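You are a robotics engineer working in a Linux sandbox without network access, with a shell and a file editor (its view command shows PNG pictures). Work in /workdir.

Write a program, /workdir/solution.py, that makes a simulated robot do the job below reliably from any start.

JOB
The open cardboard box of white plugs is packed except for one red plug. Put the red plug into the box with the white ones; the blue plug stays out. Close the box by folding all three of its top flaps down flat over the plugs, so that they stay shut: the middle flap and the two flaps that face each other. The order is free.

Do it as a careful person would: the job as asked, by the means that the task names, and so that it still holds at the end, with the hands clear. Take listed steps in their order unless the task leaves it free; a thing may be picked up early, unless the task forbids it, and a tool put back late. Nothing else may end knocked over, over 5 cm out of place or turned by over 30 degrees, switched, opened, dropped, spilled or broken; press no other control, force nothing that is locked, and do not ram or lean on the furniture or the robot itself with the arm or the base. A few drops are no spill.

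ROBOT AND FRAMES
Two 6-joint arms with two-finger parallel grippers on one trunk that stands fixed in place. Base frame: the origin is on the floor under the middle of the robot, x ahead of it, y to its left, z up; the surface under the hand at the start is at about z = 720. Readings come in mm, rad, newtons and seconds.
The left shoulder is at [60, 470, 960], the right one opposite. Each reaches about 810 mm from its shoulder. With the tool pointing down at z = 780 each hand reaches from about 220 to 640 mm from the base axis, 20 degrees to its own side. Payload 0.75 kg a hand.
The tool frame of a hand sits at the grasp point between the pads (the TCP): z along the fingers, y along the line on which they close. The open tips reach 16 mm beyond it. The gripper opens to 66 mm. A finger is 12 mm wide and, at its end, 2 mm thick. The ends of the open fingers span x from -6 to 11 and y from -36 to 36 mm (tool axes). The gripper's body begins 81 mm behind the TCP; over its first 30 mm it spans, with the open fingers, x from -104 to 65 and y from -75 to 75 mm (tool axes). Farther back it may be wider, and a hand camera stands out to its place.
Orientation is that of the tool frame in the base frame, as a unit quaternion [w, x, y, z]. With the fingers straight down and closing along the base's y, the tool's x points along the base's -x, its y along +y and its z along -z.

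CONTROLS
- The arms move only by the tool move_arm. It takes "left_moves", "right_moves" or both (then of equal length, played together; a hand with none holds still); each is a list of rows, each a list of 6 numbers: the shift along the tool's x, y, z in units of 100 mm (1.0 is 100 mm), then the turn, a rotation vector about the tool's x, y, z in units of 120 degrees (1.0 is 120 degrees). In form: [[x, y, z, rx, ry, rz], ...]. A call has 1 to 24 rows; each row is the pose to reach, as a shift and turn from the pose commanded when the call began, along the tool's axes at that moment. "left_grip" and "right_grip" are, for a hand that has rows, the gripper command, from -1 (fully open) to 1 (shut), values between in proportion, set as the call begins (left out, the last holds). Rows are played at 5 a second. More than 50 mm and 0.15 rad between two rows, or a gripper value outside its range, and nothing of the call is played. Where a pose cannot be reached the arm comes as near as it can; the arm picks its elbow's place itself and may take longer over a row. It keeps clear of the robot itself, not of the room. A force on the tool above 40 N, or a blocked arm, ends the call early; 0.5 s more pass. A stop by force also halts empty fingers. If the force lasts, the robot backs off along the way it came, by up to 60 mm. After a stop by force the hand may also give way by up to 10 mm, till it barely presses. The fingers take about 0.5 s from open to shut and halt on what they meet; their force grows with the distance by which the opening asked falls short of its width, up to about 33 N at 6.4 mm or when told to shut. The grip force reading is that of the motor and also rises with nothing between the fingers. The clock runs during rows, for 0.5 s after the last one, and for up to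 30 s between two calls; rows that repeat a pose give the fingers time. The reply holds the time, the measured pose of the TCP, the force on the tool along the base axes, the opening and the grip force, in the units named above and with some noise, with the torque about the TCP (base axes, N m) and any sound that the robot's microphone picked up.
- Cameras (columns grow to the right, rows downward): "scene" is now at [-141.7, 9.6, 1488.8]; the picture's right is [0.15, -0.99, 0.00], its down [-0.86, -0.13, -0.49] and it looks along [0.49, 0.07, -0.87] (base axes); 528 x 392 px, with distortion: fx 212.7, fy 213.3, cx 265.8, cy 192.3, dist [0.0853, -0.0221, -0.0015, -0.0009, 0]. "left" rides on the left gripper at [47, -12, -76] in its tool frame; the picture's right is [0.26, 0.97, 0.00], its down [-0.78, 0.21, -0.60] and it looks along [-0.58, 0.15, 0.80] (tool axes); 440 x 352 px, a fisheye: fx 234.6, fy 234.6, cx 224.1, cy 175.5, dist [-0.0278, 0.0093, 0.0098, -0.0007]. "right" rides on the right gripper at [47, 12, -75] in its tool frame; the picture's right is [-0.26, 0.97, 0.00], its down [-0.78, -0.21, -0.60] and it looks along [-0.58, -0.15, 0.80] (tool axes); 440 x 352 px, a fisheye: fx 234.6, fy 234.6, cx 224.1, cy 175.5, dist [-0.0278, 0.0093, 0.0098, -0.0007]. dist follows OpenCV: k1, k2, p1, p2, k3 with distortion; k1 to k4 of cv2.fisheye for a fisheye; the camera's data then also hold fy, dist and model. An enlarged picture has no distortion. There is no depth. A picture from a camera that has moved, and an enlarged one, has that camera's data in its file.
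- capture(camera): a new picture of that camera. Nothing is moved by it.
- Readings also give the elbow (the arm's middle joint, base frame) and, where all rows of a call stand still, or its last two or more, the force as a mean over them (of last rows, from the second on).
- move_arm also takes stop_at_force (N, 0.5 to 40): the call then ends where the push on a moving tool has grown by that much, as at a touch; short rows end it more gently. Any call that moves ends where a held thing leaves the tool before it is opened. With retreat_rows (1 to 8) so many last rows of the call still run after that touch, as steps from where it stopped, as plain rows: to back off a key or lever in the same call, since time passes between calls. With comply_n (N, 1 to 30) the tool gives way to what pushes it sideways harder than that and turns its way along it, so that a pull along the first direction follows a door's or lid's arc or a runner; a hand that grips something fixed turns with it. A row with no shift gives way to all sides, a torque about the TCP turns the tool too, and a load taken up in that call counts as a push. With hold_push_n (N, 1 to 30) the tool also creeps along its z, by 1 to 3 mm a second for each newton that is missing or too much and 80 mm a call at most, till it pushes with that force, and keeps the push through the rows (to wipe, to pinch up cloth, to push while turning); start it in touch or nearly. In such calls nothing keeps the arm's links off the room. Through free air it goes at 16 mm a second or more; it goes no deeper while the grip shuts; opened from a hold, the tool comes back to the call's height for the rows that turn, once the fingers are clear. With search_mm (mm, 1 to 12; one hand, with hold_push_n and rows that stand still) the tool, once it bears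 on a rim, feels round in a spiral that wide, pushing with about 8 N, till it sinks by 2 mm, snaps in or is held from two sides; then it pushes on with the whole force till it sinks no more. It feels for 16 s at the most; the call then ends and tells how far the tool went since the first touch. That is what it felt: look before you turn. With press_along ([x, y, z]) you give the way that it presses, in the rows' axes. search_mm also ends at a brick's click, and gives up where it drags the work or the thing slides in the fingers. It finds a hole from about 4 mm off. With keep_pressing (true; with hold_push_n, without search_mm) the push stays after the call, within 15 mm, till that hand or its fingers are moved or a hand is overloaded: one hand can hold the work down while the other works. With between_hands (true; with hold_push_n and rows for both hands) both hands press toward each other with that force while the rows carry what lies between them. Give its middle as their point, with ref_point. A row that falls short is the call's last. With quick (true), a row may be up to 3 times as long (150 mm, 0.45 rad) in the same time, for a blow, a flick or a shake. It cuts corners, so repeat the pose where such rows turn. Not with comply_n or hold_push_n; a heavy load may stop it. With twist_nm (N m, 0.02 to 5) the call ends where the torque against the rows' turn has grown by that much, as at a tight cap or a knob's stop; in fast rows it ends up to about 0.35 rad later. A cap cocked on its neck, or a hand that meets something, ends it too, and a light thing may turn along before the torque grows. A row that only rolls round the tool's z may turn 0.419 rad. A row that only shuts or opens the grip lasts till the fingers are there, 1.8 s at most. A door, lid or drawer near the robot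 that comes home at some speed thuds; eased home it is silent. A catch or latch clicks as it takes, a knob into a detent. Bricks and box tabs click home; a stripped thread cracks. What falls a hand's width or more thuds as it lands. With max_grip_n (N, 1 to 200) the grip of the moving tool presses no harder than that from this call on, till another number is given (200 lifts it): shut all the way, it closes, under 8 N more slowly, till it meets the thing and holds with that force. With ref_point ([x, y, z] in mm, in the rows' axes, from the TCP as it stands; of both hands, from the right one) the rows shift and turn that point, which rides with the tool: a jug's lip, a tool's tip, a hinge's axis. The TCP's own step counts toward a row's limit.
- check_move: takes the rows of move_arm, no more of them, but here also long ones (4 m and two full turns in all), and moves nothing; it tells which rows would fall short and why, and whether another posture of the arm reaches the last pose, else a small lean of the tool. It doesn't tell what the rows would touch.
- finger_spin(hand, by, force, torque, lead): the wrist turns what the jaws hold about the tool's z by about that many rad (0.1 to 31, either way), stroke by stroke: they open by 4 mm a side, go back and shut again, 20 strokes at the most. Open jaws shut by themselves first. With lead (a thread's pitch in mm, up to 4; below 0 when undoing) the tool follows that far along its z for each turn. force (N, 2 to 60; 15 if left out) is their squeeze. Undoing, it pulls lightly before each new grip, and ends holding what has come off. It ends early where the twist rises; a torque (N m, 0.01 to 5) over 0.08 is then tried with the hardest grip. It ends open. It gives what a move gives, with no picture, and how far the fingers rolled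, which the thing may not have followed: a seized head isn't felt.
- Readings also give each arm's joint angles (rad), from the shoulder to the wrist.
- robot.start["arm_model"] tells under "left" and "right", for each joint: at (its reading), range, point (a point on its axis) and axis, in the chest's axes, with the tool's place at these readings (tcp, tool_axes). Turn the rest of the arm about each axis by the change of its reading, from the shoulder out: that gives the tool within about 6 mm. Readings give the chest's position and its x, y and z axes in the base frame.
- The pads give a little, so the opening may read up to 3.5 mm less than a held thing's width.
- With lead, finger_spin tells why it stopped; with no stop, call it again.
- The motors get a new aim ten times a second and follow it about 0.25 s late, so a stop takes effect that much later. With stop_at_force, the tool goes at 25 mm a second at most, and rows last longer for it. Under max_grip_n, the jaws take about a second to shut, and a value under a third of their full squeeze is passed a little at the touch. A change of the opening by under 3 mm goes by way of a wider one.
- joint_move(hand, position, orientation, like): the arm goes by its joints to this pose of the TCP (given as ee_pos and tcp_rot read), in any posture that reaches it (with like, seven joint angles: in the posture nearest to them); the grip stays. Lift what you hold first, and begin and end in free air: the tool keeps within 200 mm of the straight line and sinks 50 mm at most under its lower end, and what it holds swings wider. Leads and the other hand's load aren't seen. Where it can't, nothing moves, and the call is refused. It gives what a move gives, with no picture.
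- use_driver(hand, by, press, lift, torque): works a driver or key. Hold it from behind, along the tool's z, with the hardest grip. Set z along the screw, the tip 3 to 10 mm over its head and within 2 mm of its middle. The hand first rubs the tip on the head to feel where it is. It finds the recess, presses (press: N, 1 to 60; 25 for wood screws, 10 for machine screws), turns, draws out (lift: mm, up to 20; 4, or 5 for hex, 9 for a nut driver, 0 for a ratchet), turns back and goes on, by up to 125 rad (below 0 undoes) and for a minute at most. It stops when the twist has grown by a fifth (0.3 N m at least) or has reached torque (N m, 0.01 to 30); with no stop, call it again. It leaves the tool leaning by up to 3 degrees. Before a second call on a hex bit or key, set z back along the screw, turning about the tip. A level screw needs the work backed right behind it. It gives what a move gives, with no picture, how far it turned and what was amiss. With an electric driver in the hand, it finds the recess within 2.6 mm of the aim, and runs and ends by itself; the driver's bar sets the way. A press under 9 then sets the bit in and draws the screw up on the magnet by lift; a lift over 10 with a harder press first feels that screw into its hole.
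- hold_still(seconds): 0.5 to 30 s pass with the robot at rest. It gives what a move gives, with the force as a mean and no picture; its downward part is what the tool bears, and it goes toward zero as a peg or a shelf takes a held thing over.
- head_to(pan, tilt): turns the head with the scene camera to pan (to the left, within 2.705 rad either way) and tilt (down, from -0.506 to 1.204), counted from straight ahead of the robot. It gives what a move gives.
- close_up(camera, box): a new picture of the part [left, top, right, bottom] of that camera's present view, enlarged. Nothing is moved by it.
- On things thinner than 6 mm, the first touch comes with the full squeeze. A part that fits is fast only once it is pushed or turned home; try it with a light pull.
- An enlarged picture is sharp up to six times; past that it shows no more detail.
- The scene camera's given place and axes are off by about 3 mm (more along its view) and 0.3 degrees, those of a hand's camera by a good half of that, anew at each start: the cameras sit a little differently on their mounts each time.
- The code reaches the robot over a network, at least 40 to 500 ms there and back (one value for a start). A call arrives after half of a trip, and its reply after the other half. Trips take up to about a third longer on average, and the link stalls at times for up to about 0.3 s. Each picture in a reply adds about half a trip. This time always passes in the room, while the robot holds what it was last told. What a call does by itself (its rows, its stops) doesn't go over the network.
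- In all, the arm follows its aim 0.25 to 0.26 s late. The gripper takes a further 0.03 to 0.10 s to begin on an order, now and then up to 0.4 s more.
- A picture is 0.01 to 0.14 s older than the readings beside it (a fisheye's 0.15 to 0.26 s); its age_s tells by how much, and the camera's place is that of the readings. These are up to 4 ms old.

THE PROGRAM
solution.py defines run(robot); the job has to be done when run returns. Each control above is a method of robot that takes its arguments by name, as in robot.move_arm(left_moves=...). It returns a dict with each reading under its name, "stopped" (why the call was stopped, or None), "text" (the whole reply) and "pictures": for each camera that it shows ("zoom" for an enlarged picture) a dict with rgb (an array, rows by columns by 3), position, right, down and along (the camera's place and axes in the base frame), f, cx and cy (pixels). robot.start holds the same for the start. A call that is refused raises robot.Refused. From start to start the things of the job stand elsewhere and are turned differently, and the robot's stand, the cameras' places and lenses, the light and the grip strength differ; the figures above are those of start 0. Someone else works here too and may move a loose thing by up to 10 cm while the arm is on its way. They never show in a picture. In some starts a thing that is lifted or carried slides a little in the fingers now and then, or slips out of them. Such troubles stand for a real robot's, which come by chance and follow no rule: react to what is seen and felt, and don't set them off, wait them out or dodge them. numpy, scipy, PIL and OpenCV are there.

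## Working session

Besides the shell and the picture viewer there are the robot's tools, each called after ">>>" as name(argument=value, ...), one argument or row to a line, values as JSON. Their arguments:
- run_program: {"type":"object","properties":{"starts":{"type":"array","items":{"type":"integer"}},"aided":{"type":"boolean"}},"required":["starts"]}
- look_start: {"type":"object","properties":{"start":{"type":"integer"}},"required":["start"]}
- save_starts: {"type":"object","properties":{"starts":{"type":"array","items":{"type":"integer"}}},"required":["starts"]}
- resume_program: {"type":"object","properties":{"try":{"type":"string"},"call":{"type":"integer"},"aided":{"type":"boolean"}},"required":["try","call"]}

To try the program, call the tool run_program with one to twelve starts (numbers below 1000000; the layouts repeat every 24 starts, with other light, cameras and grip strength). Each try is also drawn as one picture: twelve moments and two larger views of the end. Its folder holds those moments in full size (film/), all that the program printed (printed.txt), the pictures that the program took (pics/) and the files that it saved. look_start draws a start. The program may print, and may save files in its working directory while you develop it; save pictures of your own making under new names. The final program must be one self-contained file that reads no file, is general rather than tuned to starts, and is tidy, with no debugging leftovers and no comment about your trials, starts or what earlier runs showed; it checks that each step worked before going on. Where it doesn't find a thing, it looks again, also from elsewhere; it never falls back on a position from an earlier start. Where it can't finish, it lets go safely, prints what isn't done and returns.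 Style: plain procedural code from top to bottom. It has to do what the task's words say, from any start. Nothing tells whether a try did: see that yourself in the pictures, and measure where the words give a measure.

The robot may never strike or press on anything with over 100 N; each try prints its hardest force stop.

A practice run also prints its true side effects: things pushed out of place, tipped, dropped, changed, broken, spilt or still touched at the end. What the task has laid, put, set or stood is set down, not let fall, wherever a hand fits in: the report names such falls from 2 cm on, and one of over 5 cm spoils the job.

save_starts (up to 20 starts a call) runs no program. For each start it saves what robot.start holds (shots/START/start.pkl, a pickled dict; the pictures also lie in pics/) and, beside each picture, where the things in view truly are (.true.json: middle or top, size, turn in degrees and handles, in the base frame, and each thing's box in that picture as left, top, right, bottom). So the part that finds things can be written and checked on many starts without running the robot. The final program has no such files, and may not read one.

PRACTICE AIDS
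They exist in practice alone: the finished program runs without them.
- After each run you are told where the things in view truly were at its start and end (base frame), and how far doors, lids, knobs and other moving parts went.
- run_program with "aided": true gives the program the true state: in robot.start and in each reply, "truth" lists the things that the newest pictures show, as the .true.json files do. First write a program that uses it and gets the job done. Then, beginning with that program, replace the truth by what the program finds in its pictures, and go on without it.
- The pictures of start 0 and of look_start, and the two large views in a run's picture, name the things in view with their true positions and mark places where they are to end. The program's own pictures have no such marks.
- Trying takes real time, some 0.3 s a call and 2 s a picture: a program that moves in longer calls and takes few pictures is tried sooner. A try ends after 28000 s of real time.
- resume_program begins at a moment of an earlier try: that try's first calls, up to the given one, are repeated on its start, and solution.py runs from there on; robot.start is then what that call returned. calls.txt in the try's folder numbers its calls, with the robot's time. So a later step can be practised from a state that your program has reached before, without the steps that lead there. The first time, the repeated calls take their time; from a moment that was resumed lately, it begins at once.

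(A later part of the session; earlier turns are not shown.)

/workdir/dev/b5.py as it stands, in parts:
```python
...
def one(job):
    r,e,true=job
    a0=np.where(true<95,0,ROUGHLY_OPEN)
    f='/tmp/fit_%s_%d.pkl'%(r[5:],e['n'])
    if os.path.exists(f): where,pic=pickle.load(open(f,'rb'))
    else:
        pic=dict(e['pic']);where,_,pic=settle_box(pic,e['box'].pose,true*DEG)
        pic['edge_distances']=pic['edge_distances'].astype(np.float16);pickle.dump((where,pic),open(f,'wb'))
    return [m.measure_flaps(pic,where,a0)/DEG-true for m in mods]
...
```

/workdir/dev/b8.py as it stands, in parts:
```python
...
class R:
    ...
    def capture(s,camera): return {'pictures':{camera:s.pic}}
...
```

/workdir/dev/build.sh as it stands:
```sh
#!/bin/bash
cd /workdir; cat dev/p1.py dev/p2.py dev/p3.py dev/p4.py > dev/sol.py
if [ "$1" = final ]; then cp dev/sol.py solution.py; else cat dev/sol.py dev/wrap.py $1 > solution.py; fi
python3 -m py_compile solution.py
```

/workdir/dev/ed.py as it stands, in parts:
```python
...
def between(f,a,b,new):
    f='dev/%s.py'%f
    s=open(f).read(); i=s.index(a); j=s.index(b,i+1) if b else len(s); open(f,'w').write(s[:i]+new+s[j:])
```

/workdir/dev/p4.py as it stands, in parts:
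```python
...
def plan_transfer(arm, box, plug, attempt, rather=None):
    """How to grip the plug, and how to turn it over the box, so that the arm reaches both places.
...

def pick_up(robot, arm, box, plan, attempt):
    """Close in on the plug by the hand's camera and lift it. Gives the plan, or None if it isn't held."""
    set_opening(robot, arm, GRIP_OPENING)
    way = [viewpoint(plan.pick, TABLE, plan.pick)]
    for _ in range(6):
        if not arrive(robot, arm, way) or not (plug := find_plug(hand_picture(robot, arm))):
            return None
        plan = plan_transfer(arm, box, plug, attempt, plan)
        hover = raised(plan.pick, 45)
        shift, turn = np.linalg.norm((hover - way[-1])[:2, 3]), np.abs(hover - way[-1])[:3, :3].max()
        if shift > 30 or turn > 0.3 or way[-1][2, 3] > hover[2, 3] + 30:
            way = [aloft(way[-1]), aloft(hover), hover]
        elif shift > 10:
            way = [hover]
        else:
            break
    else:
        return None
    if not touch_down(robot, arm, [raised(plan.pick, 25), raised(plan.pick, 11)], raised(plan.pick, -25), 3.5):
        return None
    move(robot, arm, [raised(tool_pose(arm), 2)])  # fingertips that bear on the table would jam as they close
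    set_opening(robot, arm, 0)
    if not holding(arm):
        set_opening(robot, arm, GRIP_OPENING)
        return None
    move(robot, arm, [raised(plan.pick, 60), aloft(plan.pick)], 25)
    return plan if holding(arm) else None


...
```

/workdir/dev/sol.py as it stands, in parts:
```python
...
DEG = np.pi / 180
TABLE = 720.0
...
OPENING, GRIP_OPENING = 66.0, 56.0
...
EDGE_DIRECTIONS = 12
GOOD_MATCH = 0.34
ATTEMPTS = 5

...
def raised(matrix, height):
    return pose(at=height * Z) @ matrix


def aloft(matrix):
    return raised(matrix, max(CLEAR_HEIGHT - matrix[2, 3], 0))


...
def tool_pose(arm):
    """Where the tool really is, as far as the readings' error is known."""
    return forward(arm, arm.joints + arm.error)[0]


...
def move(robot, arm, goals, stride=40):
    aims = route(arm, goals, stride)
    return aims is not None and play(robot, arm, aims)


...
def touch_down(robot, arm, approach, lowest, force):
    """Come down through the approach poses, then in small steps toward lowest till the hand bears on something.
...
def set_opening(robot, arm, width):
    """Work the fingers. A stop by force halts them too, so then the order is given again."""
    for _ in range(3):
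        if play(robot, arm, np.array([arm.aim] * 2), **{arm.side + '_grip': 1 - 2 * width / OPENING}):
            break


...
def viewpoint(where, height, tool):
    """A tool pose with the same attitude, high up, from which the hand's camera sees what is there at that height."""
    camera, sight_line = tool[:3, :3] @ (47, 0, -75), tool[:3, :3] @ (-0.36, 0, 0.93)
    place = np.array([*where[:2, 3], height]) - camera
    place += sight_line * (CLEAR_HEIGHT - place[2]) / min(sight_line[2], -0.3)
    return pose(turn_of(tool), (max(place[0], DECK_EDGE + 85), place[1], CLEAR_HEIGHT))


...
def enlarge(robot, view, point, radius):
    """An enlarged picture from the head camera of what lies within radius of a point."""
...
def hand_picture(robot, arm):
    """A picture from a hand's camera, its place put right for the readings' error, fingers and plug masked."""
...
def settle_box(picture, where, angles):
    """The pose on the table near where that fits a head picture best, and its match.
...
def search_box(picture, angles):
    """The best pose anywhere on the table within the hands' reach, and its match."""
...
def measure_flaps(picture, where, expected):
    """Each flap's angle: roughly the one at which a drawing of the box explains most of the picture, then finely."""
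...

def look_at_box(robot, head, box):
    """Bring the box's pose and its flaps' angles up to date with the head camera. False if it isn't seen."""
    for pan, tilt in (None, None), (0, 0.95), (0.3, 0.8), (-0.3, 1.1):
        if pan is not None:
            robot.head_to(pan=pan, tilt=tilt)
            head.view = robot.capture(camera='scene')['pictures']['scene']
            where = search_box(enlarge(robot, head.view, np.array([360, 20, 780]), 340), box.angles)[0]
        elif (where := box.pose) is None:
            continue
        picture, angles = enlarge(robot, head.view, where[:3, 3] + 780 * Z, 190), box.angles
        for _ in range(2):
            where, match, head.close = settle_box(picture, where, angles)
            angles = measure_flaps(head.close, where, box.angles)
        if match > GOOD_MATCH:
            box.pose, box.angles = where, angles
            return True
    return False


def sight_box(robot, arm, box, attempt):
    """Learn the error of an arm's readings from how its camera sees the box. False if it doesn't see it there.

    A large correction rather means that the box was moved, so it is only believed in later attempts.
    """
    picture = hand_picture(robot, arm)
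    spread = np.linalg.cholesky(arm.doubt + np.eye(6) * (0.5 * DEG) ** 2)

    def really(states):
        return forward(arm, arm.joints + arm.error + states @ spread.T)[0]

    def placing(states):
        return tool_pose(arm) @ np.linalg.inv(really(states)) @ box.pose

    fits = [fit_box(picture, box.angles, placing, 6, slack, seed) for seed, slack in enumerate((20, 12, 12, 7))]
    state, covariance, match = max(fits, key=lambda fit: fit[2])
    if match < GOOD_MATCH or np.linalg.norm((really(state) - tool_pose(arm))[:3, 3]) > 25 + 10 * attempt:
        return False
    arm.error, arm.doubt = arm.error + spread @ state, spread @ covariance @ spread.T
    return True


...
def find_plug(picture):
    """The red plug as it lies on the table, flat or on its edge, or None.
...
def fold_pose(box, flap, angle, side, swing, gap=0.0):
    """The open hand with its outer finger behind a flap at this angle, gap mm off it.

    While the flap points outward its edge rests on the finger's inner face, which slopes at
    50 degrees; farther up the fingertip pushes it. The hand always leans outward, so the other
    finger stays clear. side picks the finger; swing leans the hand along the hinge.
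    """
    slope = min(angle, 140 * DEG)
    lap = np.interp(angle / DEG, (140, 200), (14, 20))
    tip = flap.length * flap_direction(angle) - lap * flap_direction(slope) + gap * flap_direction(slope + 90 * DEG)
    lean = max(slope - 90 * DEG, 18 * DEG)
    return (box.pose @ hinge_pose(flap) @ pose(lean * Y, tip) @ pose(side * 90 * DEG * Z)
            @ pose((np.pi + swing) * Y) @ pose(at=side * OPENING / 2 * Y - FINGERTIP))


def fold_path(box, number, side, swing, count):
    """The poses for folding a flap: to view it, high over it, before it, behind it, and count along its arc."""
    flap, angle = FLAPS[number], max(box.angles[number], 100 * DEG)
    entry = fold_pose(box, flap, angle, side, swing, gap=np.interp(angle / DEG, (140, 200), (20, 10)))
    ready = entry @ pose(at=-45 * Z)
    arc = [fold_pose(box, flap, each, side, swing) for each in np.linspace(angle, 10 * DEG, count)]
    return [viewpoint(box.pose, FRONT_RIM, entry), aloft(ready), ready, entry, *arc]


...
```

```bash
cd /workdir && sed 's#a0=np.where(true<95,0,ROUGHLY_OPEN)#a0=np.where(true<95,ROUGHLY_OPEN,0)#' dev/b5.py > dev/b5x.py && OMP_NUM_THREADS=1 timeout 570 python3 dev/b5x.py '01[34]' '[[],[("- 20 * np.abs(guess","- 50 * np.abs(guess")],[("- 20 * np.abs(guess","- 80 * np.abs(guess")]]'
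```

```text
variant 0 260
   0  shut [0. 0. 0. 2. 2.] 0 [] open [0. 1. 2. 3. 3.] 0 [] 21>20 27>26 33>30 33>31 33>30 33>30 33>30 32>30 64>64
   1  shut [0. 0. 0. 1. 3.] 0 [] open [-130.   -1.   -0.    1.    1.] 1 ['016_start2026:102'] 24>22 85>82 85>82 36>33 86>74 86>74 86>74 86>75 86>84 2>2 2>2 2>2
   2  shut [0. 0. 0. 1. 1.] 0 [] open [-175.   -1.    0.    1.    5.] 8 ['017_start20004:78', '017_start20004:97'] 28>27 33>32 21>20 89>87 48>48
variant 1 260
   0  shut [0. 0. 0. 2. 2.] 0 [] open [0. 1. 2. 3. 3.] 0 [] 21>20 27>26 33>30 33>31 33>30 33>30 33>30 32>30 64>64
   1  shut [0. 0. 0. 1. 3.] 0 [] open [-130.   -1.   -0.    1.    1.] 1 ['016_start2026:102'] 24>22 85>247 85>247 36>33 86>248 86>248 86>248 86>75 86>250 2>2 2>2 2>2
   2  shut [0. 0. 0. 1. 1.] 0 [] open [-175.   -1.    0.    1.    5.] 8 ['017_start20004:78', '017_start20004:97'] 28>27 33>32 21>20 89>87 48>48
variant 2 260
   0  shut [0. 0. 0. 2. 2.] 0 [] open [0. 1. 2. 3. 3.] 0 [] 21>20 27>26 33>30 33>31 33>30 33>30 33>30 32>30 64>64
   1  shut [0. 0. 0. 1. 3.] 0 [] open [-147.   -1.   -0.    1.    1.] 6 ['016_start20004:124', '016_start20004:144'] 24>22 85>247 85>247 36>33 86>248 86>248 86>248 86>250 86>250 2>2 2>2 2>2
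   2  shut [0. 0. 0. 1. 1.] 0 [] open [-175.   -1.    0.    1.    2.] 10 ['016_start20002:104', '017_start20004:78'] 28>27 33>32 21>20 89>87 48>48
```

```bash
cd /workdir && python3 - <<'E'
import sys; sys.path.insert(0,'dev'); from ed import *
sub('p3','- 20 * np.abs(guess','- 50 * np.abs(guess')
between('p4','def pick_up','    move(robot, arm, [raised(tool_pose(arm), 2)])','''def close_in(robot, arm, box, plan, attempt):
    """Bring the hand just over the plug by its own camera. Gives the plan for the plug as it lies, or None."""
    way = [viewpoint(plan.pick, TABLE, plan.pick)]
    for _ in range(6):
        if not move(robot, arm, way) or not (plug := find_plug(hand_picture(robot, arm))):
            break
        plan = plan_transfer(arm, box, plug, attempt, plan)
        here, hover = way[-1], raised(plan.pick, 45)
        shift, turn = np.linalg.norm((hover - here)[:3, 3]), np.abs(hover - here)[:3, :3].max()
        if shift < 12 and turn < 0.3:
            return plan
        way = [hover] if shift < 30 and turn < 0.3 else [aloft(here), aloft(hover), hover]
    return None


def pick_up(robot, arm, box, plan, attempt):
    """Grip the plug and lift it. Gives the plan that was followed, or None if the plug isn't held."""
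    set_opening(robot, arm, GRIP_OPENING)
    if not (plan := close_in(robot, arm, box, plan, attempt)):
        return None
    if not touch_down(robot, arm, [raised(plan.pick, 25), raised(plan.pick, 11)], raised(plan.pick, -25), 5.5):
        return None
''')
E
sed -n '/^def close_in/,/^def set_down/p' dev/p4.py; dev/build.sh
```

```text
def close_in(robot, arm, box, plan, attempt):
    """Bring the hand just over the plug by its own camera. Gives the plan for the plug as it lies, or None."""
    way = [viewpoint(plan.pick, TABLE, plan.pick)]
    for _ in range(6):
        if not move(robot, arm, way) or not (plug := find_plug(hand_picture(robot, arm))):
            break
        plan = plan_transfer(arm, box, plug, attempt, plan)
        here, hover = way[-1], raised(plan.pick, 45)
        shift, turn = np.linalg.norm((hover - here)[:3, 3]), np.abs(hover - here)[:3, :3].max()
        if shift < 12 and turn < 0.3:
            return plan
        way = [hover] if shift < 30 and turn < 0.3 else [aloft(here), aloft(hover), hover]
    return None


def pick_up(robot, arm, box, plan, attempt):
    """Grip the plug and lift it. Gives the plan that was followed, or None if the plug isn't held."""
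    set_opening(robot, arm, GRIP_OPENING)
    if not (plan := close_in(robot, arm, box, plan, attempt)):
        return None
    if not touch_down(robot, arm, [raised(plan.pick, 25), raised(plan.pick, 11)], raised(plan.pick, -25), 5.5):
        return None
    move(robot, arm, [raised(tool_pose(arm), 2)])  # fingertips that bear on the table would jam as they close
    set_opening(robot, arm, 0)
    if not holding(arm):
        set_opening(robot, arm, GRIP_OPENING)
        return None
    move(robot, arm, [raised(plan.pick, 60), aloft(plan.pick)], 25)
    return plan if holding(arm) else None


def set_down(robot, arm, expected):
```

>>> resume_program(
  try="017_start20007",
  call=34,
  aided=true,
)

```text
start 20007: the program ran to its end; ended at 243 s after 107 calls; force stops 0; side effects: none; picture: runs/018_start20007/film.png
truly, at the start (base frame, mm): red plug middle [460.0, -230.0, 727.0], turned -90.0 degrees; cardboard box middle [330.0, -13.0, 759.0], turned -70.0 degrees; back box flap middle [409.0, 16.0, 824.0], turned to 100.0 degrees (shut 0.0, open 100.0); left box flap middle [291.0, 87.0, 790.0], turned to 204.3 degrees (shut 0.0, open 204.0); right box flap middle [364.0, -113.0, 787.0], turned to 212.3 degrees (shut 0.0, open 212.0); white plug middle [298.0, 28.0, 760.0], turned 120.0 degrees; white plug middle [344.0, 50.0, 746.0], turned -150.0 degrees; white plug middle [317.0, 13.0, 744.0], turned -160.0 degrees; white plug middle [366.0, 54.0, 731.0], turned 22.0 degrees; white plug middle [262.0, -7.0, 761.0], turned -168.0 degrees; white plug middle [333.0, 45.0, 731.0], turned -165.0 degrees; white plug middle [273.0, 26.0, 746.0], turned 156.0 degrees; white plug middle [352.0, -6.0, 746.0], turned -177.0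 degrees; white plug middle [300.0, 29.0, 731.0], turned 14.0 degrees; white plug middle [296.0, -25.0, 750.0], turned 15.0 degrees; white plug middle [381.0, 10.0, 731.0], turned -156.0 degrees
truly, at the end (base frame, mm): red plug middle [351.0, 4.0, 761.0], turned 122.0 degrees; cardboard box middle [331.0, -15.0, 759.0], turned -70.0 degrees; back box flap middle [379.0, 2.0, 797.0], turned to -0.0 degrees (shut 0.0, open 100.0); left box flap middle [307.0, 43.0, 799.0], turned to -0.0 degrees (shut 0.0, open 204.0); right box flap middle [351.0, -75.0, 799.0], turned to -0.0 degrees (shut 0.0, open 212.0); pliers handle middle [447.0, 394.0, 810.0], turned to 0.0 degrees (shut 0.0, open 36.0); steel pliers middle [452.0, 382.0, 809.0], turned -90.0 degrees; blue plug middle [380.0, -300.0, 727.0], turned -90.0 degrees; insulating tape roll middle [514.0, 421.0, 814.0], turned -70.0 degrees; black screwdriver middle [466.0, 470.0, 814.0], turned 95.0 degrees; glass cup middle [566.0, 389.0, 839.0], turned -90.0 degrees; white plug middle [323.0, -94.0, 765.0], turned 126.0 degrees; white plug middle [292.0, -75.0, 756.0], turned -141.0 degrees; extension cord middle [332.0, 282.0, 673.0]; white plug middle [325.0, -66.0, 755.0], turned 39.0 degrees; white plug middle [293.0, -85.0, 731.0], turned -158.0 degrees
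truly, parts that move: back box flap turns from 0 (shut) to 100 (open) degrees: 100 at the start, -0 to 100 on the way, -0 at the end; left box flap turns from 0 (shut) to 204 (open) degrees: 204.3 at the start, -0 to 204.6 on the way, -0 at the end; right box flap turns from 0 (shut) to 212 (open) degrees: 212.3 at the start, -0 to 213.6 on the way, -0 at the end; pliers handle turns from 0 (shut) to 36 (open) degrees: 0 at the start, 0 to 0 on the way, 0 at the end; outlet switch turns from -12 (shut) to 12 (open) degrees: -12 at the start, -12 to -12 on the way, -12 at the end
Done: the red plug is in the box and all three flaps lie flat.
```

>>> resume_program(
  try="017_start20004",
  call=34,
  aided=true,
)

```text
start 20004: the program ran to its end; ended at 463 s after 186 calls; force stops 0; side effects: none; picture: runs/019_start20004/film.png
truly, at the start (base frame, mm): red plug middle [510.0, -180.0, 727.0], turned -90.0 degrees; cardboard box middle [387.0, 66.0, 759.0], turned -76.0 degrees; back box flap middle [468.0, 86.0, 824.0], turned to 100.0 degrees (shut 0.0, open 100.0); left box flap middle [359.0, 170.0, 790.0], turned to 204.3 degrees (shut 0.0, open 204.0); right box flap middle [410.0, -38.0, 787.0], turned to 212.3 degrees (shut 0.0, open 212.0); white plug middle [369.0, -12.0, 766.0], turned 122.0 degrees; white plug middle [341.0, 10.0, 756.0], turned -146.0 degrees; white plug middle [375.0, 16.0, 756.0], turned 36.0 degrees; white plug middle [360.0, 111.0, 760.0], turned 114.0 degrees; white plug middle [341.0, 1.0, 731.0], turned -164.0 degrees; white plug middle [407.0, 128.0, 746.0], turned -157.0 degrees; white plug middle [395.0, 32.0, 748.0], turned 118.0 degrees; white plug middle [332.0, 37.0, 746.0],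 turned 15.0 degrees; white plug middle [374.0, 8.0, 731.0], turned 19.0 degrees; white plug middle [320.0, 80.0, 761.0], turned -174.0 degrees; white plug middle [334.0, 111.0, 746.0], turned 149.0 degrees
truly, at the end (base frame, mm): red plug middle [389.0, 79.0, 763.0], turned 135.0 degrees; cardboard box middle [387.0, 73.0, 759.0], turned -76.0 degrees; back box flap middle [436.0, 85.0, 797.0], turned to -0.0 degrees (shut 0.0, open 100.0); left box flap middle [369.0, 133.0, 799.0], turned to -0.0 degrees (shut 0.0, open 204.0); right box flap middle [407.0, -19.0, 777.0], turned to 250.0 degrees (shut 0.0, open 212.0); pliers handle middle [497.0, 444.0, 810.0], turned to 0.0 degrees (shut 0.0, open 36.0); steel pliers middle [502.0, 432.0, 809.0], turned -90.0 degrees; blue plug middle [430.0, -250.0, 727.0], turned -90.0 degrees; white plug middle [360.0, 118.0, 760.0], turned 114.0 degrees; insulating tape roll middle [564.0, 471.0, 814.0], turned -70.0 degrees; white plug middle [407.0, 135.0, 746.0], turned -157.0 degrees; white plug middle [334.0, 118.0, 746.0], turned 150.0 degrees; black screwdriver middle [516.0, 520.0, 814.0], turned 95.0 degrees; white plug middle [361.0, 119.0, 731.0], turned 10.0 degrees; white plug middle [320.0, 87.0, 761.0], turned -175.0 degrees; glass cup middle [616.0, 439.0, 839.0], turned -90.0 degrees
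truly, parts that move: back box flap turns from 0 (shut) to 100 (open) degrees: 100 at the start, -0 to 100.1 on the way, -0 at the end; left box flap turns from 0 (shut) to 204 (open) degrees: 204.3 at the start, -0 to 204.8 on the way, -0 at the end; right box flap turns from 0 (shut) to 212 (open) degrees: 212.3 at the start, 212.3 to 250 on the way, 250 at the end; pliers handle turns from 0 (shut) to 36 (open) degrees: 0 at the start, 0 to 0 on the way, 0 at the end
Not done: these flaps are not flat: right
```

```bash
cd /workdir && sed -n 3,40p runs/018_start20007/trace.txt | cut -c1-190; echo; grep -E 'LOOK' runs/019_start20004/trace.txt | cut -c1-150; awk '/LOOK/{n++} n==4' runs/019_start20004/trace.txt | cut -c1-220
```

```text
[6 t60] LOOK True match 0.68 [330.1 -12.2] 20.3 [101. 205. 212.] TRUE box [330.0, -13.0] 20 flaps [100.0, 204.3, 212.3] red [417.0, -163.0, 727.0] y-88.0 t90
[6 t60] INBOX False
[7 t60] PLUG [ 423.2 -163.   725.9] 3 h 15.0 match 0.89  [417.0, -163.0, 727.0] y-88.0 t90
[8 t68]    move right True to [ 287.6 -101.8  915. ] miss [ 2.3 -1.9 -6.7] [-0.9  1.  -0.8] F [-7.0, -10.2, 1.2] gap 66.0 
[9 t68] SIGHT right True [57. 57. 56. 56.] err [ 0.9  1.2 -1.2 -1.3 -0.5 -2.2] tip moved [ 1.   6.6 -2.9] total [ 1.   6.6 -2.9]
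[10 t72]    grip 56 gap 55.9 squeeze 0.1  [417.0, -163.0, 727.0] y-88.0 t90
[11 t75]    move right True to [ 462. -161.  915.] miss [-0.2  0.4 -2. ] [-0.2 -0.   0.2] F [-27.9, -16.6, -3.5] gap 55.9 
[12 t75] PLUG [ 425.9 -158.4  727.5] 3 h 15.0 match 0.90  [417.0, -163.0, 727.0] y-88.0 t90
[13 t78]    move right True to [ 434.9 -158.   782.4] miss [-0.2  1.4  0.3] [ 0.2 -0.1  0.4] F [6.1, 3.0, 4.3] gap 55.9 
[14 t78] PLUG [ 422.6 -160.6  723.5] 3 h 15.0 match 0.90  [417.0, -163.0, 727.0] y-88.0 t90
[15 t81]    move right True to [ 431.6 -160.2  744.5] miss [4.3 0.6 5.3] [ 0.3 -0.5 -0.6] F [-17.0, -11.1, 10.1] gap 55.9 TRUE box [330.0, -13.0] 20 flaps [100.0, 204.3, 212.3] red [417.0, -
[16 t82]       step z 749.4 lag 11.7 [ 436.7 -159.1] F [-4.1, -3.6, 10.6]  [417.0, -163.0, 727.0] y-88.0 t90
[17 t83]       step z 747.8 lag 13.1 [ 436.9 -157.8] F [-17.7, -13.6, 13.2]  [417.0, -163.0, 727.0] y-88.0 t90
[18 t84]       step z 747.5 lag 15.6 [ 437.3 -157.5] F [-19.2, -14.7, 15.3]  [417.0, -163.0, 727.0] y-88.0 t90
[19 t85]       step z 741.0 lag 12.1 [ 436.6 -158.1] F [-11.1, -10.1, 11.6]  [417.0, -163.0, 727.0] y-88.0 t90
[20 t86]       step z 735.8 lag 9.8 [ 435.5 -158.8] F [-11.3, -9.3, 11.1]  [417.0, -163.0, 727.0] y-88.0 t90
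[21 t87]       step z 735.3 lag 12.3 [ 436.6 -158.1] F [-0.3, -2.9, 9.4]  [417.0, -163.0, 727.0] y-88.0 t90
[22 t88]       step z 731.5 lag 11.4 [ 435.8 -158.1] F [-0.9, -2.8, 9.2]  [417.0, -163.0, 727.0] y-88.0 t90
[23 t89]       step z 728.4 lag 11.3 [ 434.9 -158.7] F [-0.2, -3.1, 10.9]  [417.0, -163.0, 727.0] y-88.0 t90
[24 t90]       step z 727.8 lag 13.6 [ 435.1 -158.6] F [-0.6, -3.6, 15.5]  [417.0, -163.0, 727.0] y-88.0 t90
[25 t92]       step z 728.3 lag 17.1 [ 435.3 -158.5] F [-19.2, -16.0, 18.5]  [417.0, -163.0, 727.0] y-88.0 t90
[26 t93]       step z 728.3 lag 14.2 [ 435.3 -158.5] F [-14.8, -13.2, 15.3]  [417.0, -163.0, 727.0] y-88.0 t90
[27 t94]       step z 728.6 lag -7.6 [ 434.7 -158.9] F [16.1, 8.9, -2.2]  [417.0, -163.0, 727.0] y-88.0 t90
[27 t94]    move right True to [ 435.3 -158.5  730.3] miss [-0.6 -0.4 -1.7] [-0.1  0.2  0.1] F [16.1, 8.9, -2.2] gap 55.9 
[28 t95]    grip 0 gap 26.6 squeeze 29.7  [415.0, -163.0, 728.0] y-88.0 t90
[29 t98]    move right True to [ 431.6 -160.2  915. ] miss [-3.5  0.6 -7. ] [0.  0.8 0.3] F [-3.4, -1.4, -8.3] gap 26.6 
[31 t106]    move right True to [309.4 -26.8 915. ] miss [ 2.5 -1.9  1.3] [-0.5 -1.5  0.3] F [7.3, 16.7, -0.3] gap 26.6 
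[32 t106] SIGHT right True [64. 64. 64. 64.] err [ 0.3  1.1 -0.9 -1.2  0.2 -2.1] tip moved [ 2.9 -6.3 -2.6] total [ 1.9  3.5 -3.8]
[33 t110]    move right True to [335.1  -7.5 825.4] miss [ 0.9 -1.7 -2.6] [-0.4  0.3 -0.8] F [3.3, 3.7, 4.4] gap 26.6 
[34 t112]    move right True to [335.1  -7.5 787.4] miss [-2.4  1.9 -1. ] [0.2 0.1 0.5] F [2.1, 2.8, 4.7] gap 26.6 TRUE box [330.0, -13.0] 20 flaps [100.0, 204.4, 213.2] red [346.0, 4.0, 785
[35 t113]       step z 782.2 lag 9.9 [332.5  -5.4] F [-1.1, -0.9, 4.8]  [345.0, 4.0, 781.0] y125.0 t89
[36 t114]       step z 779.5 lag 8.5 [332.1  -6.2] F [-7.7, -14.1, 4.2]  [345.0, 3.0, 778.0] y125.0 t89
[37 t115]       step z 777.3 lag 8.1 [333.3  -6.2] F [-7.7, -12.8, 4.3]  [346.0, 4.0, 776.0] y125.0 t89
[38 t116]       step z 776.8 lag 10.5 [335.9  -3.6] F [-1.5, -2.0, 5.1]  [349.0, 6.0, 775.0] y125.0 t90
[39 t117]       step z 774.6 lag 11.2 [336.2  -3.5] F [-1.7, -2.1, 5.3]  [349.0, 6.0, 773.0] y125.0 t90
[40 t118]       step z 771.2 lag 10.8 [335.9  -3.6] F [-2.8, -4.7, 5.2]  [349.0, 5.0, 769.0] y125.0 t90
[41 t120]       step z 766.9 lag 9.3 [336.4  -5.1] F [-5.1, -13.2, 3.3]  [349.0, 4.0, 765.0] y125.0 t89
[42 t121]       step z 764.2 lag 9.5 [336.1  -6. ] F [-6.0, -13.0, 5.1]  [349.0, 4.0, 762.0] y125.0 t89

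[6 t71] LOOK True match 0.73 [378.3  68.1] 14.3 [101. 204. 213.] TRUE box [387.0, 66.0] 14 flaps [100.0, 204.3, 212.3] red [433.0, -83.0, 727.0] y83.0
[45 t148] LOOK True match 0.72 [376.9  77.6] 14.8 [102. 204. 248.] TRUE box [386.0, 75.0] 14 flaps [100.1, 204.6, 250.0] red [388.0, 80.0, 763.0] y135
[62 t185] LOOK True match 0.68 [377.6  76.8] 14.8 [  0. 205. 248.] TRUE box [386.0, 74.0] 14 flaps [-0.0, 204.8, 250.0] red [388.0, 80.0, 763.0] y135.
[82 t229] LOOK True match 0.62 [378.4  75.7] 14.4 [  0.   0. 248.] TRUE box [387.0, 73.0] 14 flaps [-0.0, -0.0, 250.0] red [389.0, 79.0, 763.0] y135.0
[102 t274] LOOK True match 0.62 [378.5  75.7] 14.4 [  0.   0. 248.] TRUE box [387.0, 73.0] 14 flaps [-0.0, -0.0, 250.0] red [389.0, 79.0, 763.0] y135.
[123 t321] LOOK True match 0.61 [378.5  75.7] 14.4 [  0.   0. 248.] TRUE box [387.0, 73.0] 14 flaps [-0.0, -0.0, 250.0] red [389.0, 79.0, 763.0] y135.
[144 t368] LOOK True match 0.62 [378.4  75.7] 14.4 [  0.   0. 248.] TRUE box [387.0, 73.0] 14 flaps [-0.0, -0.0, 250.0] red [389.0, 79.0, 763.0] y135.
[165 t415] LOOK True match 0.62 [378.5  75.7] 14.4 [  0.   0. 248.] TRUE box [387.0, 73.0] 14 flaps [-0.0, -0.0, 250.0] red [389.0, 79.0, 763.0] y135.
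[186 t462] LOOK True match 0.61 [378.4  75.7] 14.4 [  0.   0. 248.] TRUE box [387.0, 73.0] 14 flaps [-0.0, -0.0, 250.0] red [389.0, 79.0, 763.0] y135.
[82 t229] LOOK True match 0.62 [378.4  75.7] 14.4 [  0.   0. 248.] TRUE box [387.0, 73.0] 14 flaps [-0.0, -0.0, 250.0] red [389.0, 79.0, 763.0] y135.0 t95
[83 t234]    move right True to [335.9 -14.  915. ] miss [ -1.3  -0.8 -10.1] [-1.1  0.2  0.4] F [-8.5, -12.1, 2.3] gap 65.5 
[84 t234] SIGHT right True [57. 57. 57. 57.] err [ 2.2  0.6 -0.7 -4.8  0.1  0.3] tip moved [-10.5   4.9  -6.5] total [-10.5   4.9  -6.5]
[85 t238]    move right True to [339.6 -91.8 915. ] miss [1.  0.7 3.8] [ 0.4 -0.1  0.1] F [12.5, 10.2, -5.1] gap 65.5 
[86 t238] SIGHT right True [62. 62. 62. 62.] err [ 2.1  0.6 -1.1 -4.5  0.1  0.2] tip moved [2.7 1.3 2.9] total [-13.    6.9  -7.1]
[87 t244]    move right True to [405.5 -41.5 799.4] miss [-0.3 -0.3 -3.7] [-0.4  0.3 -0.3] F [3.9, 0.6, 3.9] gap 65.5 
[88 t244] SIGHT right True [52. 52. 52. 52.] err [ 1.8  0.4 -0.9 -4.8  0.3  0.2] tip moved [ 0.9 -2.   1.2] total [-15.7   7.3  -6.1]
[89 t248]    move right True to [400.8  -7.2 770.6] miss [-0.1 -2.  -0.1] [-0.2  0.4 -0.1] F [-9.8, -10.7, 8.2] gap 65.5 TRUE box [387.0, 73.0] 14 flaps [-0.0, -0.0, 250.0] red [389.0, 79.0, 763.0] y135.0 t95
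[91 t257]    move right True to [386.2  49.7 830.3] miss [ 0.2 -0.8 -1.6] [-0.4 -0.7  0.2] F [-12.4, -17.8, 2.4] gap 65.5 TRUE box [387.0, 73.0] 14 flaps [-0.0, -0.0, 250.0] red [389.0, 79.0, 763.0] y135.0 t95
[92 t259]       step z 824.4 lag 12.5 [385.1  50.1] F [0.4, 0.7, 4.5]  [389.0, 79.0, 763.0] y135.0 t95
[93 t260]       step z 822.0 lag 13.9 [385.4  49.7] F [2.4, 5.1, 5.5]  [389.0, 79.0, 763.0] y135.0 t95
[94 t262]       step z 819.1 lag 13.9 [385.2  49.5] F [-1.9, -4.0, 5.4]  [389.0, 79.0, 763.0] y135.0 t95
[95 t263]       step z 815.3 lag 13.1 [386.   48.7] F [-4.1, -4.8, 4.3]  [389.0, 79.0, 763.0] y135.0 t95
[96 t264]       step z 814.4 lag 15.1 [386.3  49.5] F [0.0, 0.1, 5.4]  [389.0, 79.0, 763.0] y135.0 t95
[97 t266]       step z 809.8 lag 13.4 [386.3  49.2] F [0.7, 1.4, 5.8]  [389.0, 79.0, 763.0] y135.0 t95
[98 t267]       step z 807.0 lag 13.5 [386.4  49.4] F [-1.9, -2.7, 4.6]  [389.0, 79.0, 763.0] y135.0 t95
[99 t268]       step z 803.6 lag 13.0 [386.   49.3] F [-3.0, -1.9, 4.0]  [389.0, 79.0, 763.0] y135.0 t95
[100 t271]    move right True to [386.   49.3 915. ] miss [ 2.1 -1.3 -0.2] [-0.1 -0.3 -0.6] F [-1.8, -2.0, -7.8] gap 65.5 
[101 t274]    move right True to [ 330. -315. 1040.] miss [ 0.1 -2.3  2.8] [ 1.2 -0.1  0.9] F [12.5, 7.5, 2.1] gap 65.5 
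```

```bash
cd /workdir && python3 - <<'E'
import sys; sys.path.insert(0,'dev'); from ed import *
sub('p4','''    50 degrees; farther up the fingertip pushes it. The hand always leans outward, so the other
    finger stays clear. side picks the finger; swing leans the hand along the hinge.
''','''    50 degrees; farther up the fingertip pushes it. A flap that hangs down steeply only comes along
    by friction, so there the finger presses a little on its edge. The hand always leans outward,
    so the other finger stays clear. side picks the finger; swing leans the hand along the hinge.
''')
sub('p4','''    lap = np.interp(angle / DEG, (140, 200), (14, 20))
''','''    lap = np.interp(angle / DEG, (140, 200, 225, 250), (14, 20, 20, 14))
    gap -= np.interp(angle / DEG, (215, 240), (0, 7))
''')
sub('p4','gap=np.interp(angle / DEG, (140, 200), (20, 10)))','gap=np.interp(angle / DEG, (140, 200, 215, 240), (20, 10, 10, 15)))')
E
dev/build.sh; grep -n '' runs/019_start20004/calls.txt | sed -n '1,3p;110,120p'
```

```text
1:1 1.8 s move_arm
2:2 4.4 s move_arm
3:3 6.0 s head_to
110:110 219.8 s move_arm
111:111 221.1 s move_arm
112:112 222.4 s move_arm
113:113 224.3 s move_arm
114:114 226.1 s move_arm
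115:115 228.7 s move_arm
116:116 229.1 s close_up
117:117 233.8 s move_arm
118:118 234.3 s capture
119:119 238.1 s move_arm
120:120 238.5 s capture
```

>>> resume_program(
  try="019_start20004",
  call=115,
  aided=true,
)

```text
start 20004: the program ran to its end; ended at 308 s after 41 calls; force stops 0; side effects: none; picture: runs/020_start20004/film.png
truly, at the start (base frame, mm): red plug middle [510.0, -180.0, 727.0], turned -90.0 degrees; cardboard box middle [387.0, 66.0, 759.0], turned -76.0 degrees; back box flap middle [468.0, 86.0, 824.0], turned to 100.0 degrees (shut 0.0, open 100.0); left box flap middle [359.0, 170.0, 790.0], turned to 204.3 degrees (shut 0.0, open 204.0); right box flap middle [410.0, -38.0, 787.0], turned to 212.3 degrees (shut 0.0, open 212.0); white plug middle [369.0, -12.0, 766.0], turned 122.0 degrees; white plug middle [341.0, 10.0, 756.0], turned -146.0 degrees; white plug middle [375.0, 16.0, 756.0], turned 36.0 degrees; white plug middle [360.0, 111.0, 760.0], turned 114.0 degrees; white plug middle [341.0, 1.0, 731.0], turned -164.0 degrees; white plug middle [407.0, 128.0, 746.0], turned -157.0 degrees; white plug middle [395.0, 32.0, 748.0], turned 118.0 degrees; white plug middle [332.0, 37.0, 746.0], turned 15.0 degrees; white plug middle [374.0, 8.0, 731.0], turned 19.0 degrees; white plug middle [320.0, 80.0, 761.0], turned -174.0 degrees; white plug middle [334.0, 111.0, 746.0], turned 149.0 degrees
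truly, at the end (base frame, mm): red plug middle [389.0, 79.0, 763.0], turned 135.0 degrees; cardboard box middle [387.0, 73.0, 759.0], turned -76.0 degrees; back box flap middle [436.0, 85.0, 797.0], turned to -0.0 degrees (shut 0.0, open 100.0); left box flap middle [369.0, 133.0, 799.0], turned to -0.0 degrees (shut 0.0, open 204.0); right box flap middle [407.0, -19.0, 777.0], turned to 250.0 degrees (shut 0.0, open 212.0); pliers handle middle [497.0, 444.0, 810.0], turned to 0.0 degrees (shut 0.0, open 36.0); steel pliers middle [502.0, 432.0, 809.0], turned -90.0 degrees; white plug middle [360.0, 118.0, 760.0], turned 114.0 degrees; white plug middle [334.0, 118.0, 746.0], turned 150.0 degrees; white plug middle [407.0, 135.0, 746.0], turned -157.0 degrees; insulating tape roll middle [564.0, 471.0, 814.0], turned -70.0 degrees; white plug middle [361.0, 119.0, 731.0], turned 10.0 degrees; white plug middle [320.0, 87.0, 761.0], turned -175.0 degrees; black screwdriver middle [516.0, 520.0, 814.0], turned 95.0 degrees; white plug middle [430.0, 135.0, 731.0], turned 16.0 degrees; white plug middle [377.0, 102.0, 744.0], turned -165.0 degrees
truly, parts that move: back box flap turns from 0 (shut) to 100 (open) degrees: 100 at the start, -0 to 100.1 on the way, -0 at the end; left box flap turns from 0 (shut) to 204 (open) degrees: 204.3 at the start, -0 to 204.8 on the way, -0 at the end; right box flap turns from 0 (shut) to 212 (open) degrees: 212.3 at the start, 212.3 to 250 on the way, 250 at the end; pliers handle turns from 0 (shut) to 36 (open) degrees: 0 at the start, 0 to 0 on the way, 0 at the end
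Not done: the red plug is not in the box, so the box is left open.
```

```bash
cd /workdir && grep -E 'LOOK|TRUE box' runs/020_start20004/trace.txt | cut -c1-220; grep -c . runs/016_start20004/calls.txt; grep -n close_up runs/016_start20004/calls.txt
```

```text
[6 t235] LOOK True match 0.40 [540.9 107.9] 104.4 [ 80. 203. 218.] TRUE box [387.0, 73.0] 14 flaps [-0.0, -0.0, 250.0] red [389.0, 79.0, 763.0] y135.0 t95
[13 t252] LOOK True match 0.41 [540.1 107.6] 104.2 [ 78. 201. 218.] TRUE box [387.0, 73.0] 14 flaps [-0.0, -0.0, 250.0] red [389.0, 79.0, 763.0] y135.0 t95
[20 t266] LOOK True match 0.41 [539.7 107.5] 104.2 [ 78. 199. 218.] TRUE box [387.0, 73.0] 14 flaps [-0.0, -0.0, 250.0] red [389.0, 79.0, 763.0] y135.0 t95
[27 t279] LOOK True match 0.41 [539.7 107.5] 104.2 [ 78. 199. 218.] TRUE box [387.0, 73.0] 14 flaps [-0.0, -0.0, 250.0] red [389.0, 79.0, 763.0] y135.0 t95
[34 t293] LOOK True match 0.41 [539.7 107.5] 104.3 [ 78. 200. 218.] TRUE box [387.0, 73.0] 14 flaps [-0.0, -0.0, 250.0] red [389.0, 79.0, 763.0] y135.0 t95
[41 t307] LOOK True match 0.42 [539.3 107.5] 104.3 [ 84. 200. 218.] TRUE box [387.0, 73.0] 14 flaps [-0.0, -0.0, 250.0] red [389.0, 79.0, 763.0] y135.0 t95
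204
5:5 7.2 s close_up
6:6 9.9 s close_up
7:7 11.9 s close_up
16:16 31.4 s close_up
17:17 33.4 s close_up
50:50 97.5 s close_up
51:51 99.8 s close_up
89:89 168.9 s close_up
106:106 208.4 s close_up
124:124 249.5 s close_up
144:144 288.4 s close_up
164:164 325.5 s close_up
184:184 363.3 s close_up
204:204 402.8 s close_up
```

```bash
cd /workdir && python3 - <<'E'
import sys; sys.path.insert(0,'dev'); from ed import *
between('p3','def look_at_box','def sight_box','''def look_at_box(robot, head, box):
    """Bring the box's pose and its flaps' angles up to date with the head camera. False if it isn't seen.

    Unless the box shows clearly where it was, the head searches the table in up to three directions.
    """
    best, expected = GOOD_MATCH, box.angles
    for pan, tilt in (None, None), (0, 0.95), (0.3, 0.8), (-0.3, 1.1):
        if pan is not None:
            robot.head_to(pan=pan, tilt=tilt)
            head.view = robot.capture(camera='scene')['pictures']['scene']
            where = search_box(enlarge(robot, head.view, np.array([360, 20, 780]), 340), expected)[0]
        elif (where := box.pose) is None:
            continue
        picture, angles = enlarge(robot, head.view, where[:3, 3] + 780 * Z, 190), expected
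        for _ in range(2):
            where, match, corrected = settle_box(picture, where, angles)
            angles = measure_flaps(corrected, where, expected)
        if match > best:
            best, box.pose, box.angles, head.close = match, where, angles, corrected
        if best > CLEAR_MATCH:
            break
    return best > GOOD_MATCH


''')
sub('p1','GOOD_MATCH = 0.34\n','GOOD_MATCH, CLEAR_MATCH = 0.34, 0.46\n')
E
cat > dev/inj4.py <<'E'

ROUGHLY_OPEN = np.array([0, 0, 230]) * DEG
E
dev/build.sh dev/inj4.py
```

```text
(no output)
```

>>> resume_program(
  try="019_start20004",
  call=115,
  aided=true,
)

```text
start 20004: the program ran to its end; ended at 282 s after 23 calls; force stops 0; side effects: none; picture: runs/021_start20004/film.png
truly, at the start (base frame, mm): red plug middle [510.0, -180.0, 727.0], turned -90.0 degrees; cardboard box middle [387.0, 66.0, 759.0], turned -76.0 degrees; back box flap middle [468.0, 86.0, 824.0], turned to 100.0 degrees (shut 0.0, open 100.0); left box flap middle [359.0, 170.0, 790.0], turned to 204.3 degrees (shut 0.0, open 204.0); right box flap middle [410.0, -38.0, 787.0], turned to 212.3 degrees (shut 0.0, open 212.0); white plug middle [369.0, -12.0, 766.0], turned 122.0 degrees; white plug middle [341.0, 10.0, 756.0], turned -146.0 degrees; white plug middle [375.0, 16.0, 756.0], turned 36.0 degrees; white plug middle [360.0, 111.0, 760.0], turned 114.0 degrees; white plug middle [341.0, 1.0, 731.0], turned -164.0 degrees; white plug middle [407.0, 128.0, 746.0], turned -157.0 degrees; white plug middle [395.0, 32.0, 748.0], turned 118.0 degrees; white plug middle [332.0, 37.0, 746.0], turned 15.0 degrees; white plug middle [374.0, 8.0, 731.0], turned 19.0 degrees; white plug middle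 [320.0, 80.0, 761.0], turned -174.0 degrees; white plug middle [334.0, 111.0, 746.0], turned 149.0 degrees
truly, at the end (base frame, mm): red plug middle [389.0, 80.0, 763.0], turned 135.0 degrees; cardboard box middle [386.0, 74.0, 759.0], turned -76.0 degrees; back box flap middle [436.0, 86.0, 797.0], turned to -0.0 degrees (shut 0.0, open 100.0); left box flap middle [369.0, 134.0, 799.0], turned to -0.0 degrees (shut 0.0, open 204.0); right box flap middle [399.0, 12.0, 799.0], turned to -0.0 degrees (shut 0.0, open 212.0); blue plug middle [430.0, -250.0, 727.0], turned -90.0 degrees; pliers handle middle [497.0, 444.0, 810.0], turned to 0.0 degrees (shut 0.0, open 36.0); steel pliers middle [502.0, 432.0, 809.0], turned -90.0 degrees; black screwdriver middle [516.0, 520.0, 814.0], turned 95.0 degrees; insulating tape roll middle [564.0, 471.0, 814.0], turned -70.0 degrees; white plug middle [369.0, -4.0, 765.0], turned 120.0 degrees; glass cup middle [616.0, 439.0, 839.0], turned -90.0 degrees; extension cord middle [382.0, 332.0, 673.0]; white plug middle [340.0, 19.0, 756.0], turned -147.0 degrees; white plug middle [340.0, 9.0, 731.0], turned -164.0 degrees; white plug middle [374.0, 24.0, 755.0], turned 32.0 degrees
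truly, parts that move: back box flap turns from 0 (shut) to 100 (open) degrees: 100 at the start, -0 to 100 on the way, -0 at the end; left box flap turns from 0 (shut) to 204 (open) degrees: 204.3 at the start, -0 to 204.3 on the way, -0 at the end; right box flap turns from 0 (shut) to 212 (open) degrees: 212.3 at the start, -0 to 250 on the way, -0 at the end; pliers handle turns from 0 (shut) to 36 (open) degrees: 0 at the start, 0 to 0 on the way, 0 at the end
Done: the red plug is in the box and all three flaps lie flat.
```

```bash
cd /workdir && grep -E 'LOOK|TRUE box' runs/021_start20004/trace.txt | cut -c1-220; sed -i 's/0, 0, 230/0, 230, 212/' dev/inj4.py; dev/build.sh dev/inj4.py
```

```text
[6 t235] LOOK True match 0.61 [378.4  75.7] 14.4 [  0.   0. 248.] TRUE box [387.0, 73.0] 14 flaps [-0.0, -0.0, 250.0] red [389.0, 79.0, 763.0] y135.0 t95
[14 t261]    move right True to [401.6 -10.1 775.7] miss [1.8 2.2 1.2] [ 0.1  0.1 -0.4] F [-10.6, -10.8, 7.0] gap 65.5 TRUE box [387.0, 73.0] 14 flaps [-0.0, -0.0, 250.0] red [389.0, 79.0, 763.0] y135.0 t95
[16 t270]    move right True to [386.2  49.7 830.3] miss [ 1.4 -0.9  0. ] [-0.  -0.5 -0.2] F [-13.7, -19.1, 1.8] gap 65.8 TRUE box [386.0, 74.0] 14 flaps [-0.0, -0.0, -0.0] red [389.0, 79.0, 763.0] y135.0 t95
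[20 t276]    move right True to [386.2  49.7 865.3] miss [-1.1 -1.7 -5.3] [-0.8  0.1  0.1] F [-0.7, -2.1, -8.1] gap 65.5 TRUE box [386.0, 74.0] 14 flaps [-0.0, -0.0, -0.0] red [389.0, 80.0, 763.0] y135.0 t95
[23 t282] LOOK True match 0.66 [377.6  76.4] 14.0 [0. 0. 1.] TRUE box [386.0, 74.0] 14 flaps [-0.0, -0.0, -0.0] red [389.0, 80.0, 763.0] y135.0 t95
```

>>> resume_program(
  try="016_start20004",
  call=123,
  aided=true,
)

```text
start 20004: the program ran to its end; ended at 342 s after 42 calls; force stops 0; side effects: none; picture: runs/022_start20004/film.png
truly, at the start (base frame, mm): red plug middle [510.0, -180.0, 727.0], turned -90.0 degrees; cardboard box middle [387.0, 66.0, 759.0], turned -76.0 degrees; back box flap middle [468.0, 86.0, 824.0], turned to 100.0 degrees (shut 0.0, open 100.0); left box flap middle [359.0, 170.0, 790.0], turned to 204.3 degrees (shut 0.0, open 204.0); right box flap middle [410.0, -38.0, 787.0], turned to 212.3 degrees (shut 0.0, open 212.0); white plug middle [369.0, -12.0, 766.0], turned 122.0 degrees; white plug middle [341.0, 10.0, 756.0], turned -146.0 degrees; white plug middle [375.0, 16.0, 756.0], turned 36.0 degrees; white plug middle [360.0, 111.0, 760.0], turned 114.0 degrees; white plug middle [341.0, 1.0, 731.0], turned -164.0 degrees; white plug middle [407.0, 128.0, 746.0], turned -157.0 degrees; white plug middle [395.0, 32.0, 748.0], turned 118.0 degrees; white plug middle [332.0, 37.0, 746.0], turned 15.0 degrees; white plug middle [374.0, 8.0, 731.0], turned 19.0 degrees; white plug middle [320.0, 80.0, 761.0], turned -174.0 degrees; white plug middle [334.0, 111.0, 746.0], turned 149.0 degrees
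truly, at the end (base frame, mm): red plug middle [394.0, 74.0, 762.0], turned -46.0 degrees; cardboard box middle [388.0, 65.0, 759.0], turned -76.0 degrees; back box flap middle [438.0, 77.0, 797.0], turned to -0.0 degrees (shut 0.0, open 100.0); left box flap middle [371.0, 126.0, 799.0], turned to -0.0 degrees (shut 0.0, open 204.0); right box flap middle [400.0, 4.0, 799.0], turned to -0.0 degrees (shut 0.0, open 212.0); pliers handle middle [497.0, 444.0, 810.0], turned to 0.0 degrees (shut 0.0, open 36.0); steel pliers middle [502.0, 432.0, 809.0], turned -90.0 degrees; blue plug middle [430.0, -250.0, 727.0], turned -90.0 degrees; white plug middle [361.0, 110.0, 760.0], turned 116.0 degrees; insulating tape roll middle [564.0, 471.0, 814.0], turned -70.0 degrees; white plug middle [335.0, 111.0, 746.0], turned 149.0 degrees; white plug middle [409.0, 127.0, 746.0], turned -157.0 degrees; black screwdriver middle [516.0, 520.0, 814.0], turned 95.0 degrees; white plug middle [363.0, 111.0, 731.0], turned 9.0 degrees; white plug middle [321.0, 80.0, 761.0], turned -176.0 degrees; extension cord middle [382.0, 332.0, 673.0]
truly, parts that move: back box flap turns from 0 (shut) to 100 (open) degrees: 100 at the start, -0 to 100 on the way, -0 at the end; left box flap turns from 0 (shut) to 204 (open) degrees: 204.3 at the start, -0 to 250 on the way, -0 at the end; right box flap turns from 0 (shut) to 212 (open) degrees: 212.3 at the start, -0 to 212.7 on the way, -0 at the end; pliers handle turns from 0 (shut) to 36 (open) degrees: 0 at the start, 0 to 0 on the way, 0 at the end; outlet switch turns from -12 (shut) to 12 (open) degrees: -12 at the start, -12 to -12 on the way, -12 at the end
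Done: the red plug is in the box and all three flaps lie flat.
```

```bash
cd /workdir && grep -E 'LOOK|TRUE box' runs/022_start20004/trace.txt | cut -c1-220
```

```text
[6 t255] LOOK True match 0.67 [378.   68.4] 14.2 [  0. 251. 212.] TRUE box [386.0, 65.0] 14 flaps [-0.0, 250.0, 212.6] red [393.0, 74.0, 763.0] y-45.0 t96
[14 t278]    move left True to [359.1 153.2 775. ] miss [-1.8  0.9 -2.9] [ 0.6 -0.1  0.1] F [-8.7, 6.5, 7.2] gap 66.1 TRUE box [386.0, 65.0] 14 flaps [-0.0, 250.0, 212.6] red [393.0, 74.0, 763.0] y-45.0 t96
[16 t287]    move left True to [373.8  95.3 830.1] miss [-0.6  1.5 -2.4] [ 0.2  0.3 -0.3] F [-9.9, 11.4, 3.6] gap 66.1 TRUE box [388.0, 64.0] 13 flaps [-0.0, 6.0, 212.7] red [394.0, 73.0, 763.0] y-46.0 t96
[20 t293]    move left True to [373.8  95.3 865.1] miss [1.5 0.9 3.3] [ 0.1 -0.3 -0.3] F [-0.8, 1.5, -9.3] gap 66.1 TRUE box [388.0, 64.0] 13 flaps [-0.0, -0.0, 212.7] red [394.0, 73.0, 763.0] y-46.0 t96
[23 t297] LOOK True match 0.66 [379.1  67. ] 13.7 [  0.   0. 212.] TRUE box [388.0, 64.0] 13 flaps [-0.0, -0.0, 212.7] red [394.0, 73.0, 763.0] y-46.0 t96
[31 t319]    move right True to [405.7 -37.8 789.2] miss [ 2.   0.2 -0.9] [-0.4  0.  -0.4] F [-11.3, -8.7, 6.2] gap 65.8 TRUE box [388.0, 64.0] 13 flaps [-0.0, -0.0, 212.7] red [394.0, 73.0, 763.0] y-46.0 t96
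[33 t327]    move right True to [386.6  40.9 830.3] miss [-0.6 -1.6 -2.3] [-0.2 -0.5  0.4] F [-13.9, -18.3, 1.2] gap 65.8 TRUE box [388.0, 64.0] 13 flaps [-0.0, -0.0, -0.0] red [394.0, 73.0, 763.0] y-46.0 t96
[39 t336]    move right True to [386.6  40.9 865.3] miss [-4.5 -2.7 -9.7] [-1.1  0.2  0.5] F [-1.4, -0.4, -9.3] gap 65.8 TRUE box [388.0, 65.0] 14 flaps [-0.0, -0.0, -0.0] red [394.0, 74.0, 762.0] y-46.0 t96
[42 t341] LOOK True match 0.68 [379.5  67.9] 13.9 [0. 0. 0.] TRUE box [388.0, 65.0] 14 flaps [-0.0, -0.0, -0.0] red [394.0, 74.0, 762.0] y-46.0 t96
```

```bash
cd /workdir && dev/build.sh dev/inj2.py
```

```text
(no output)
```

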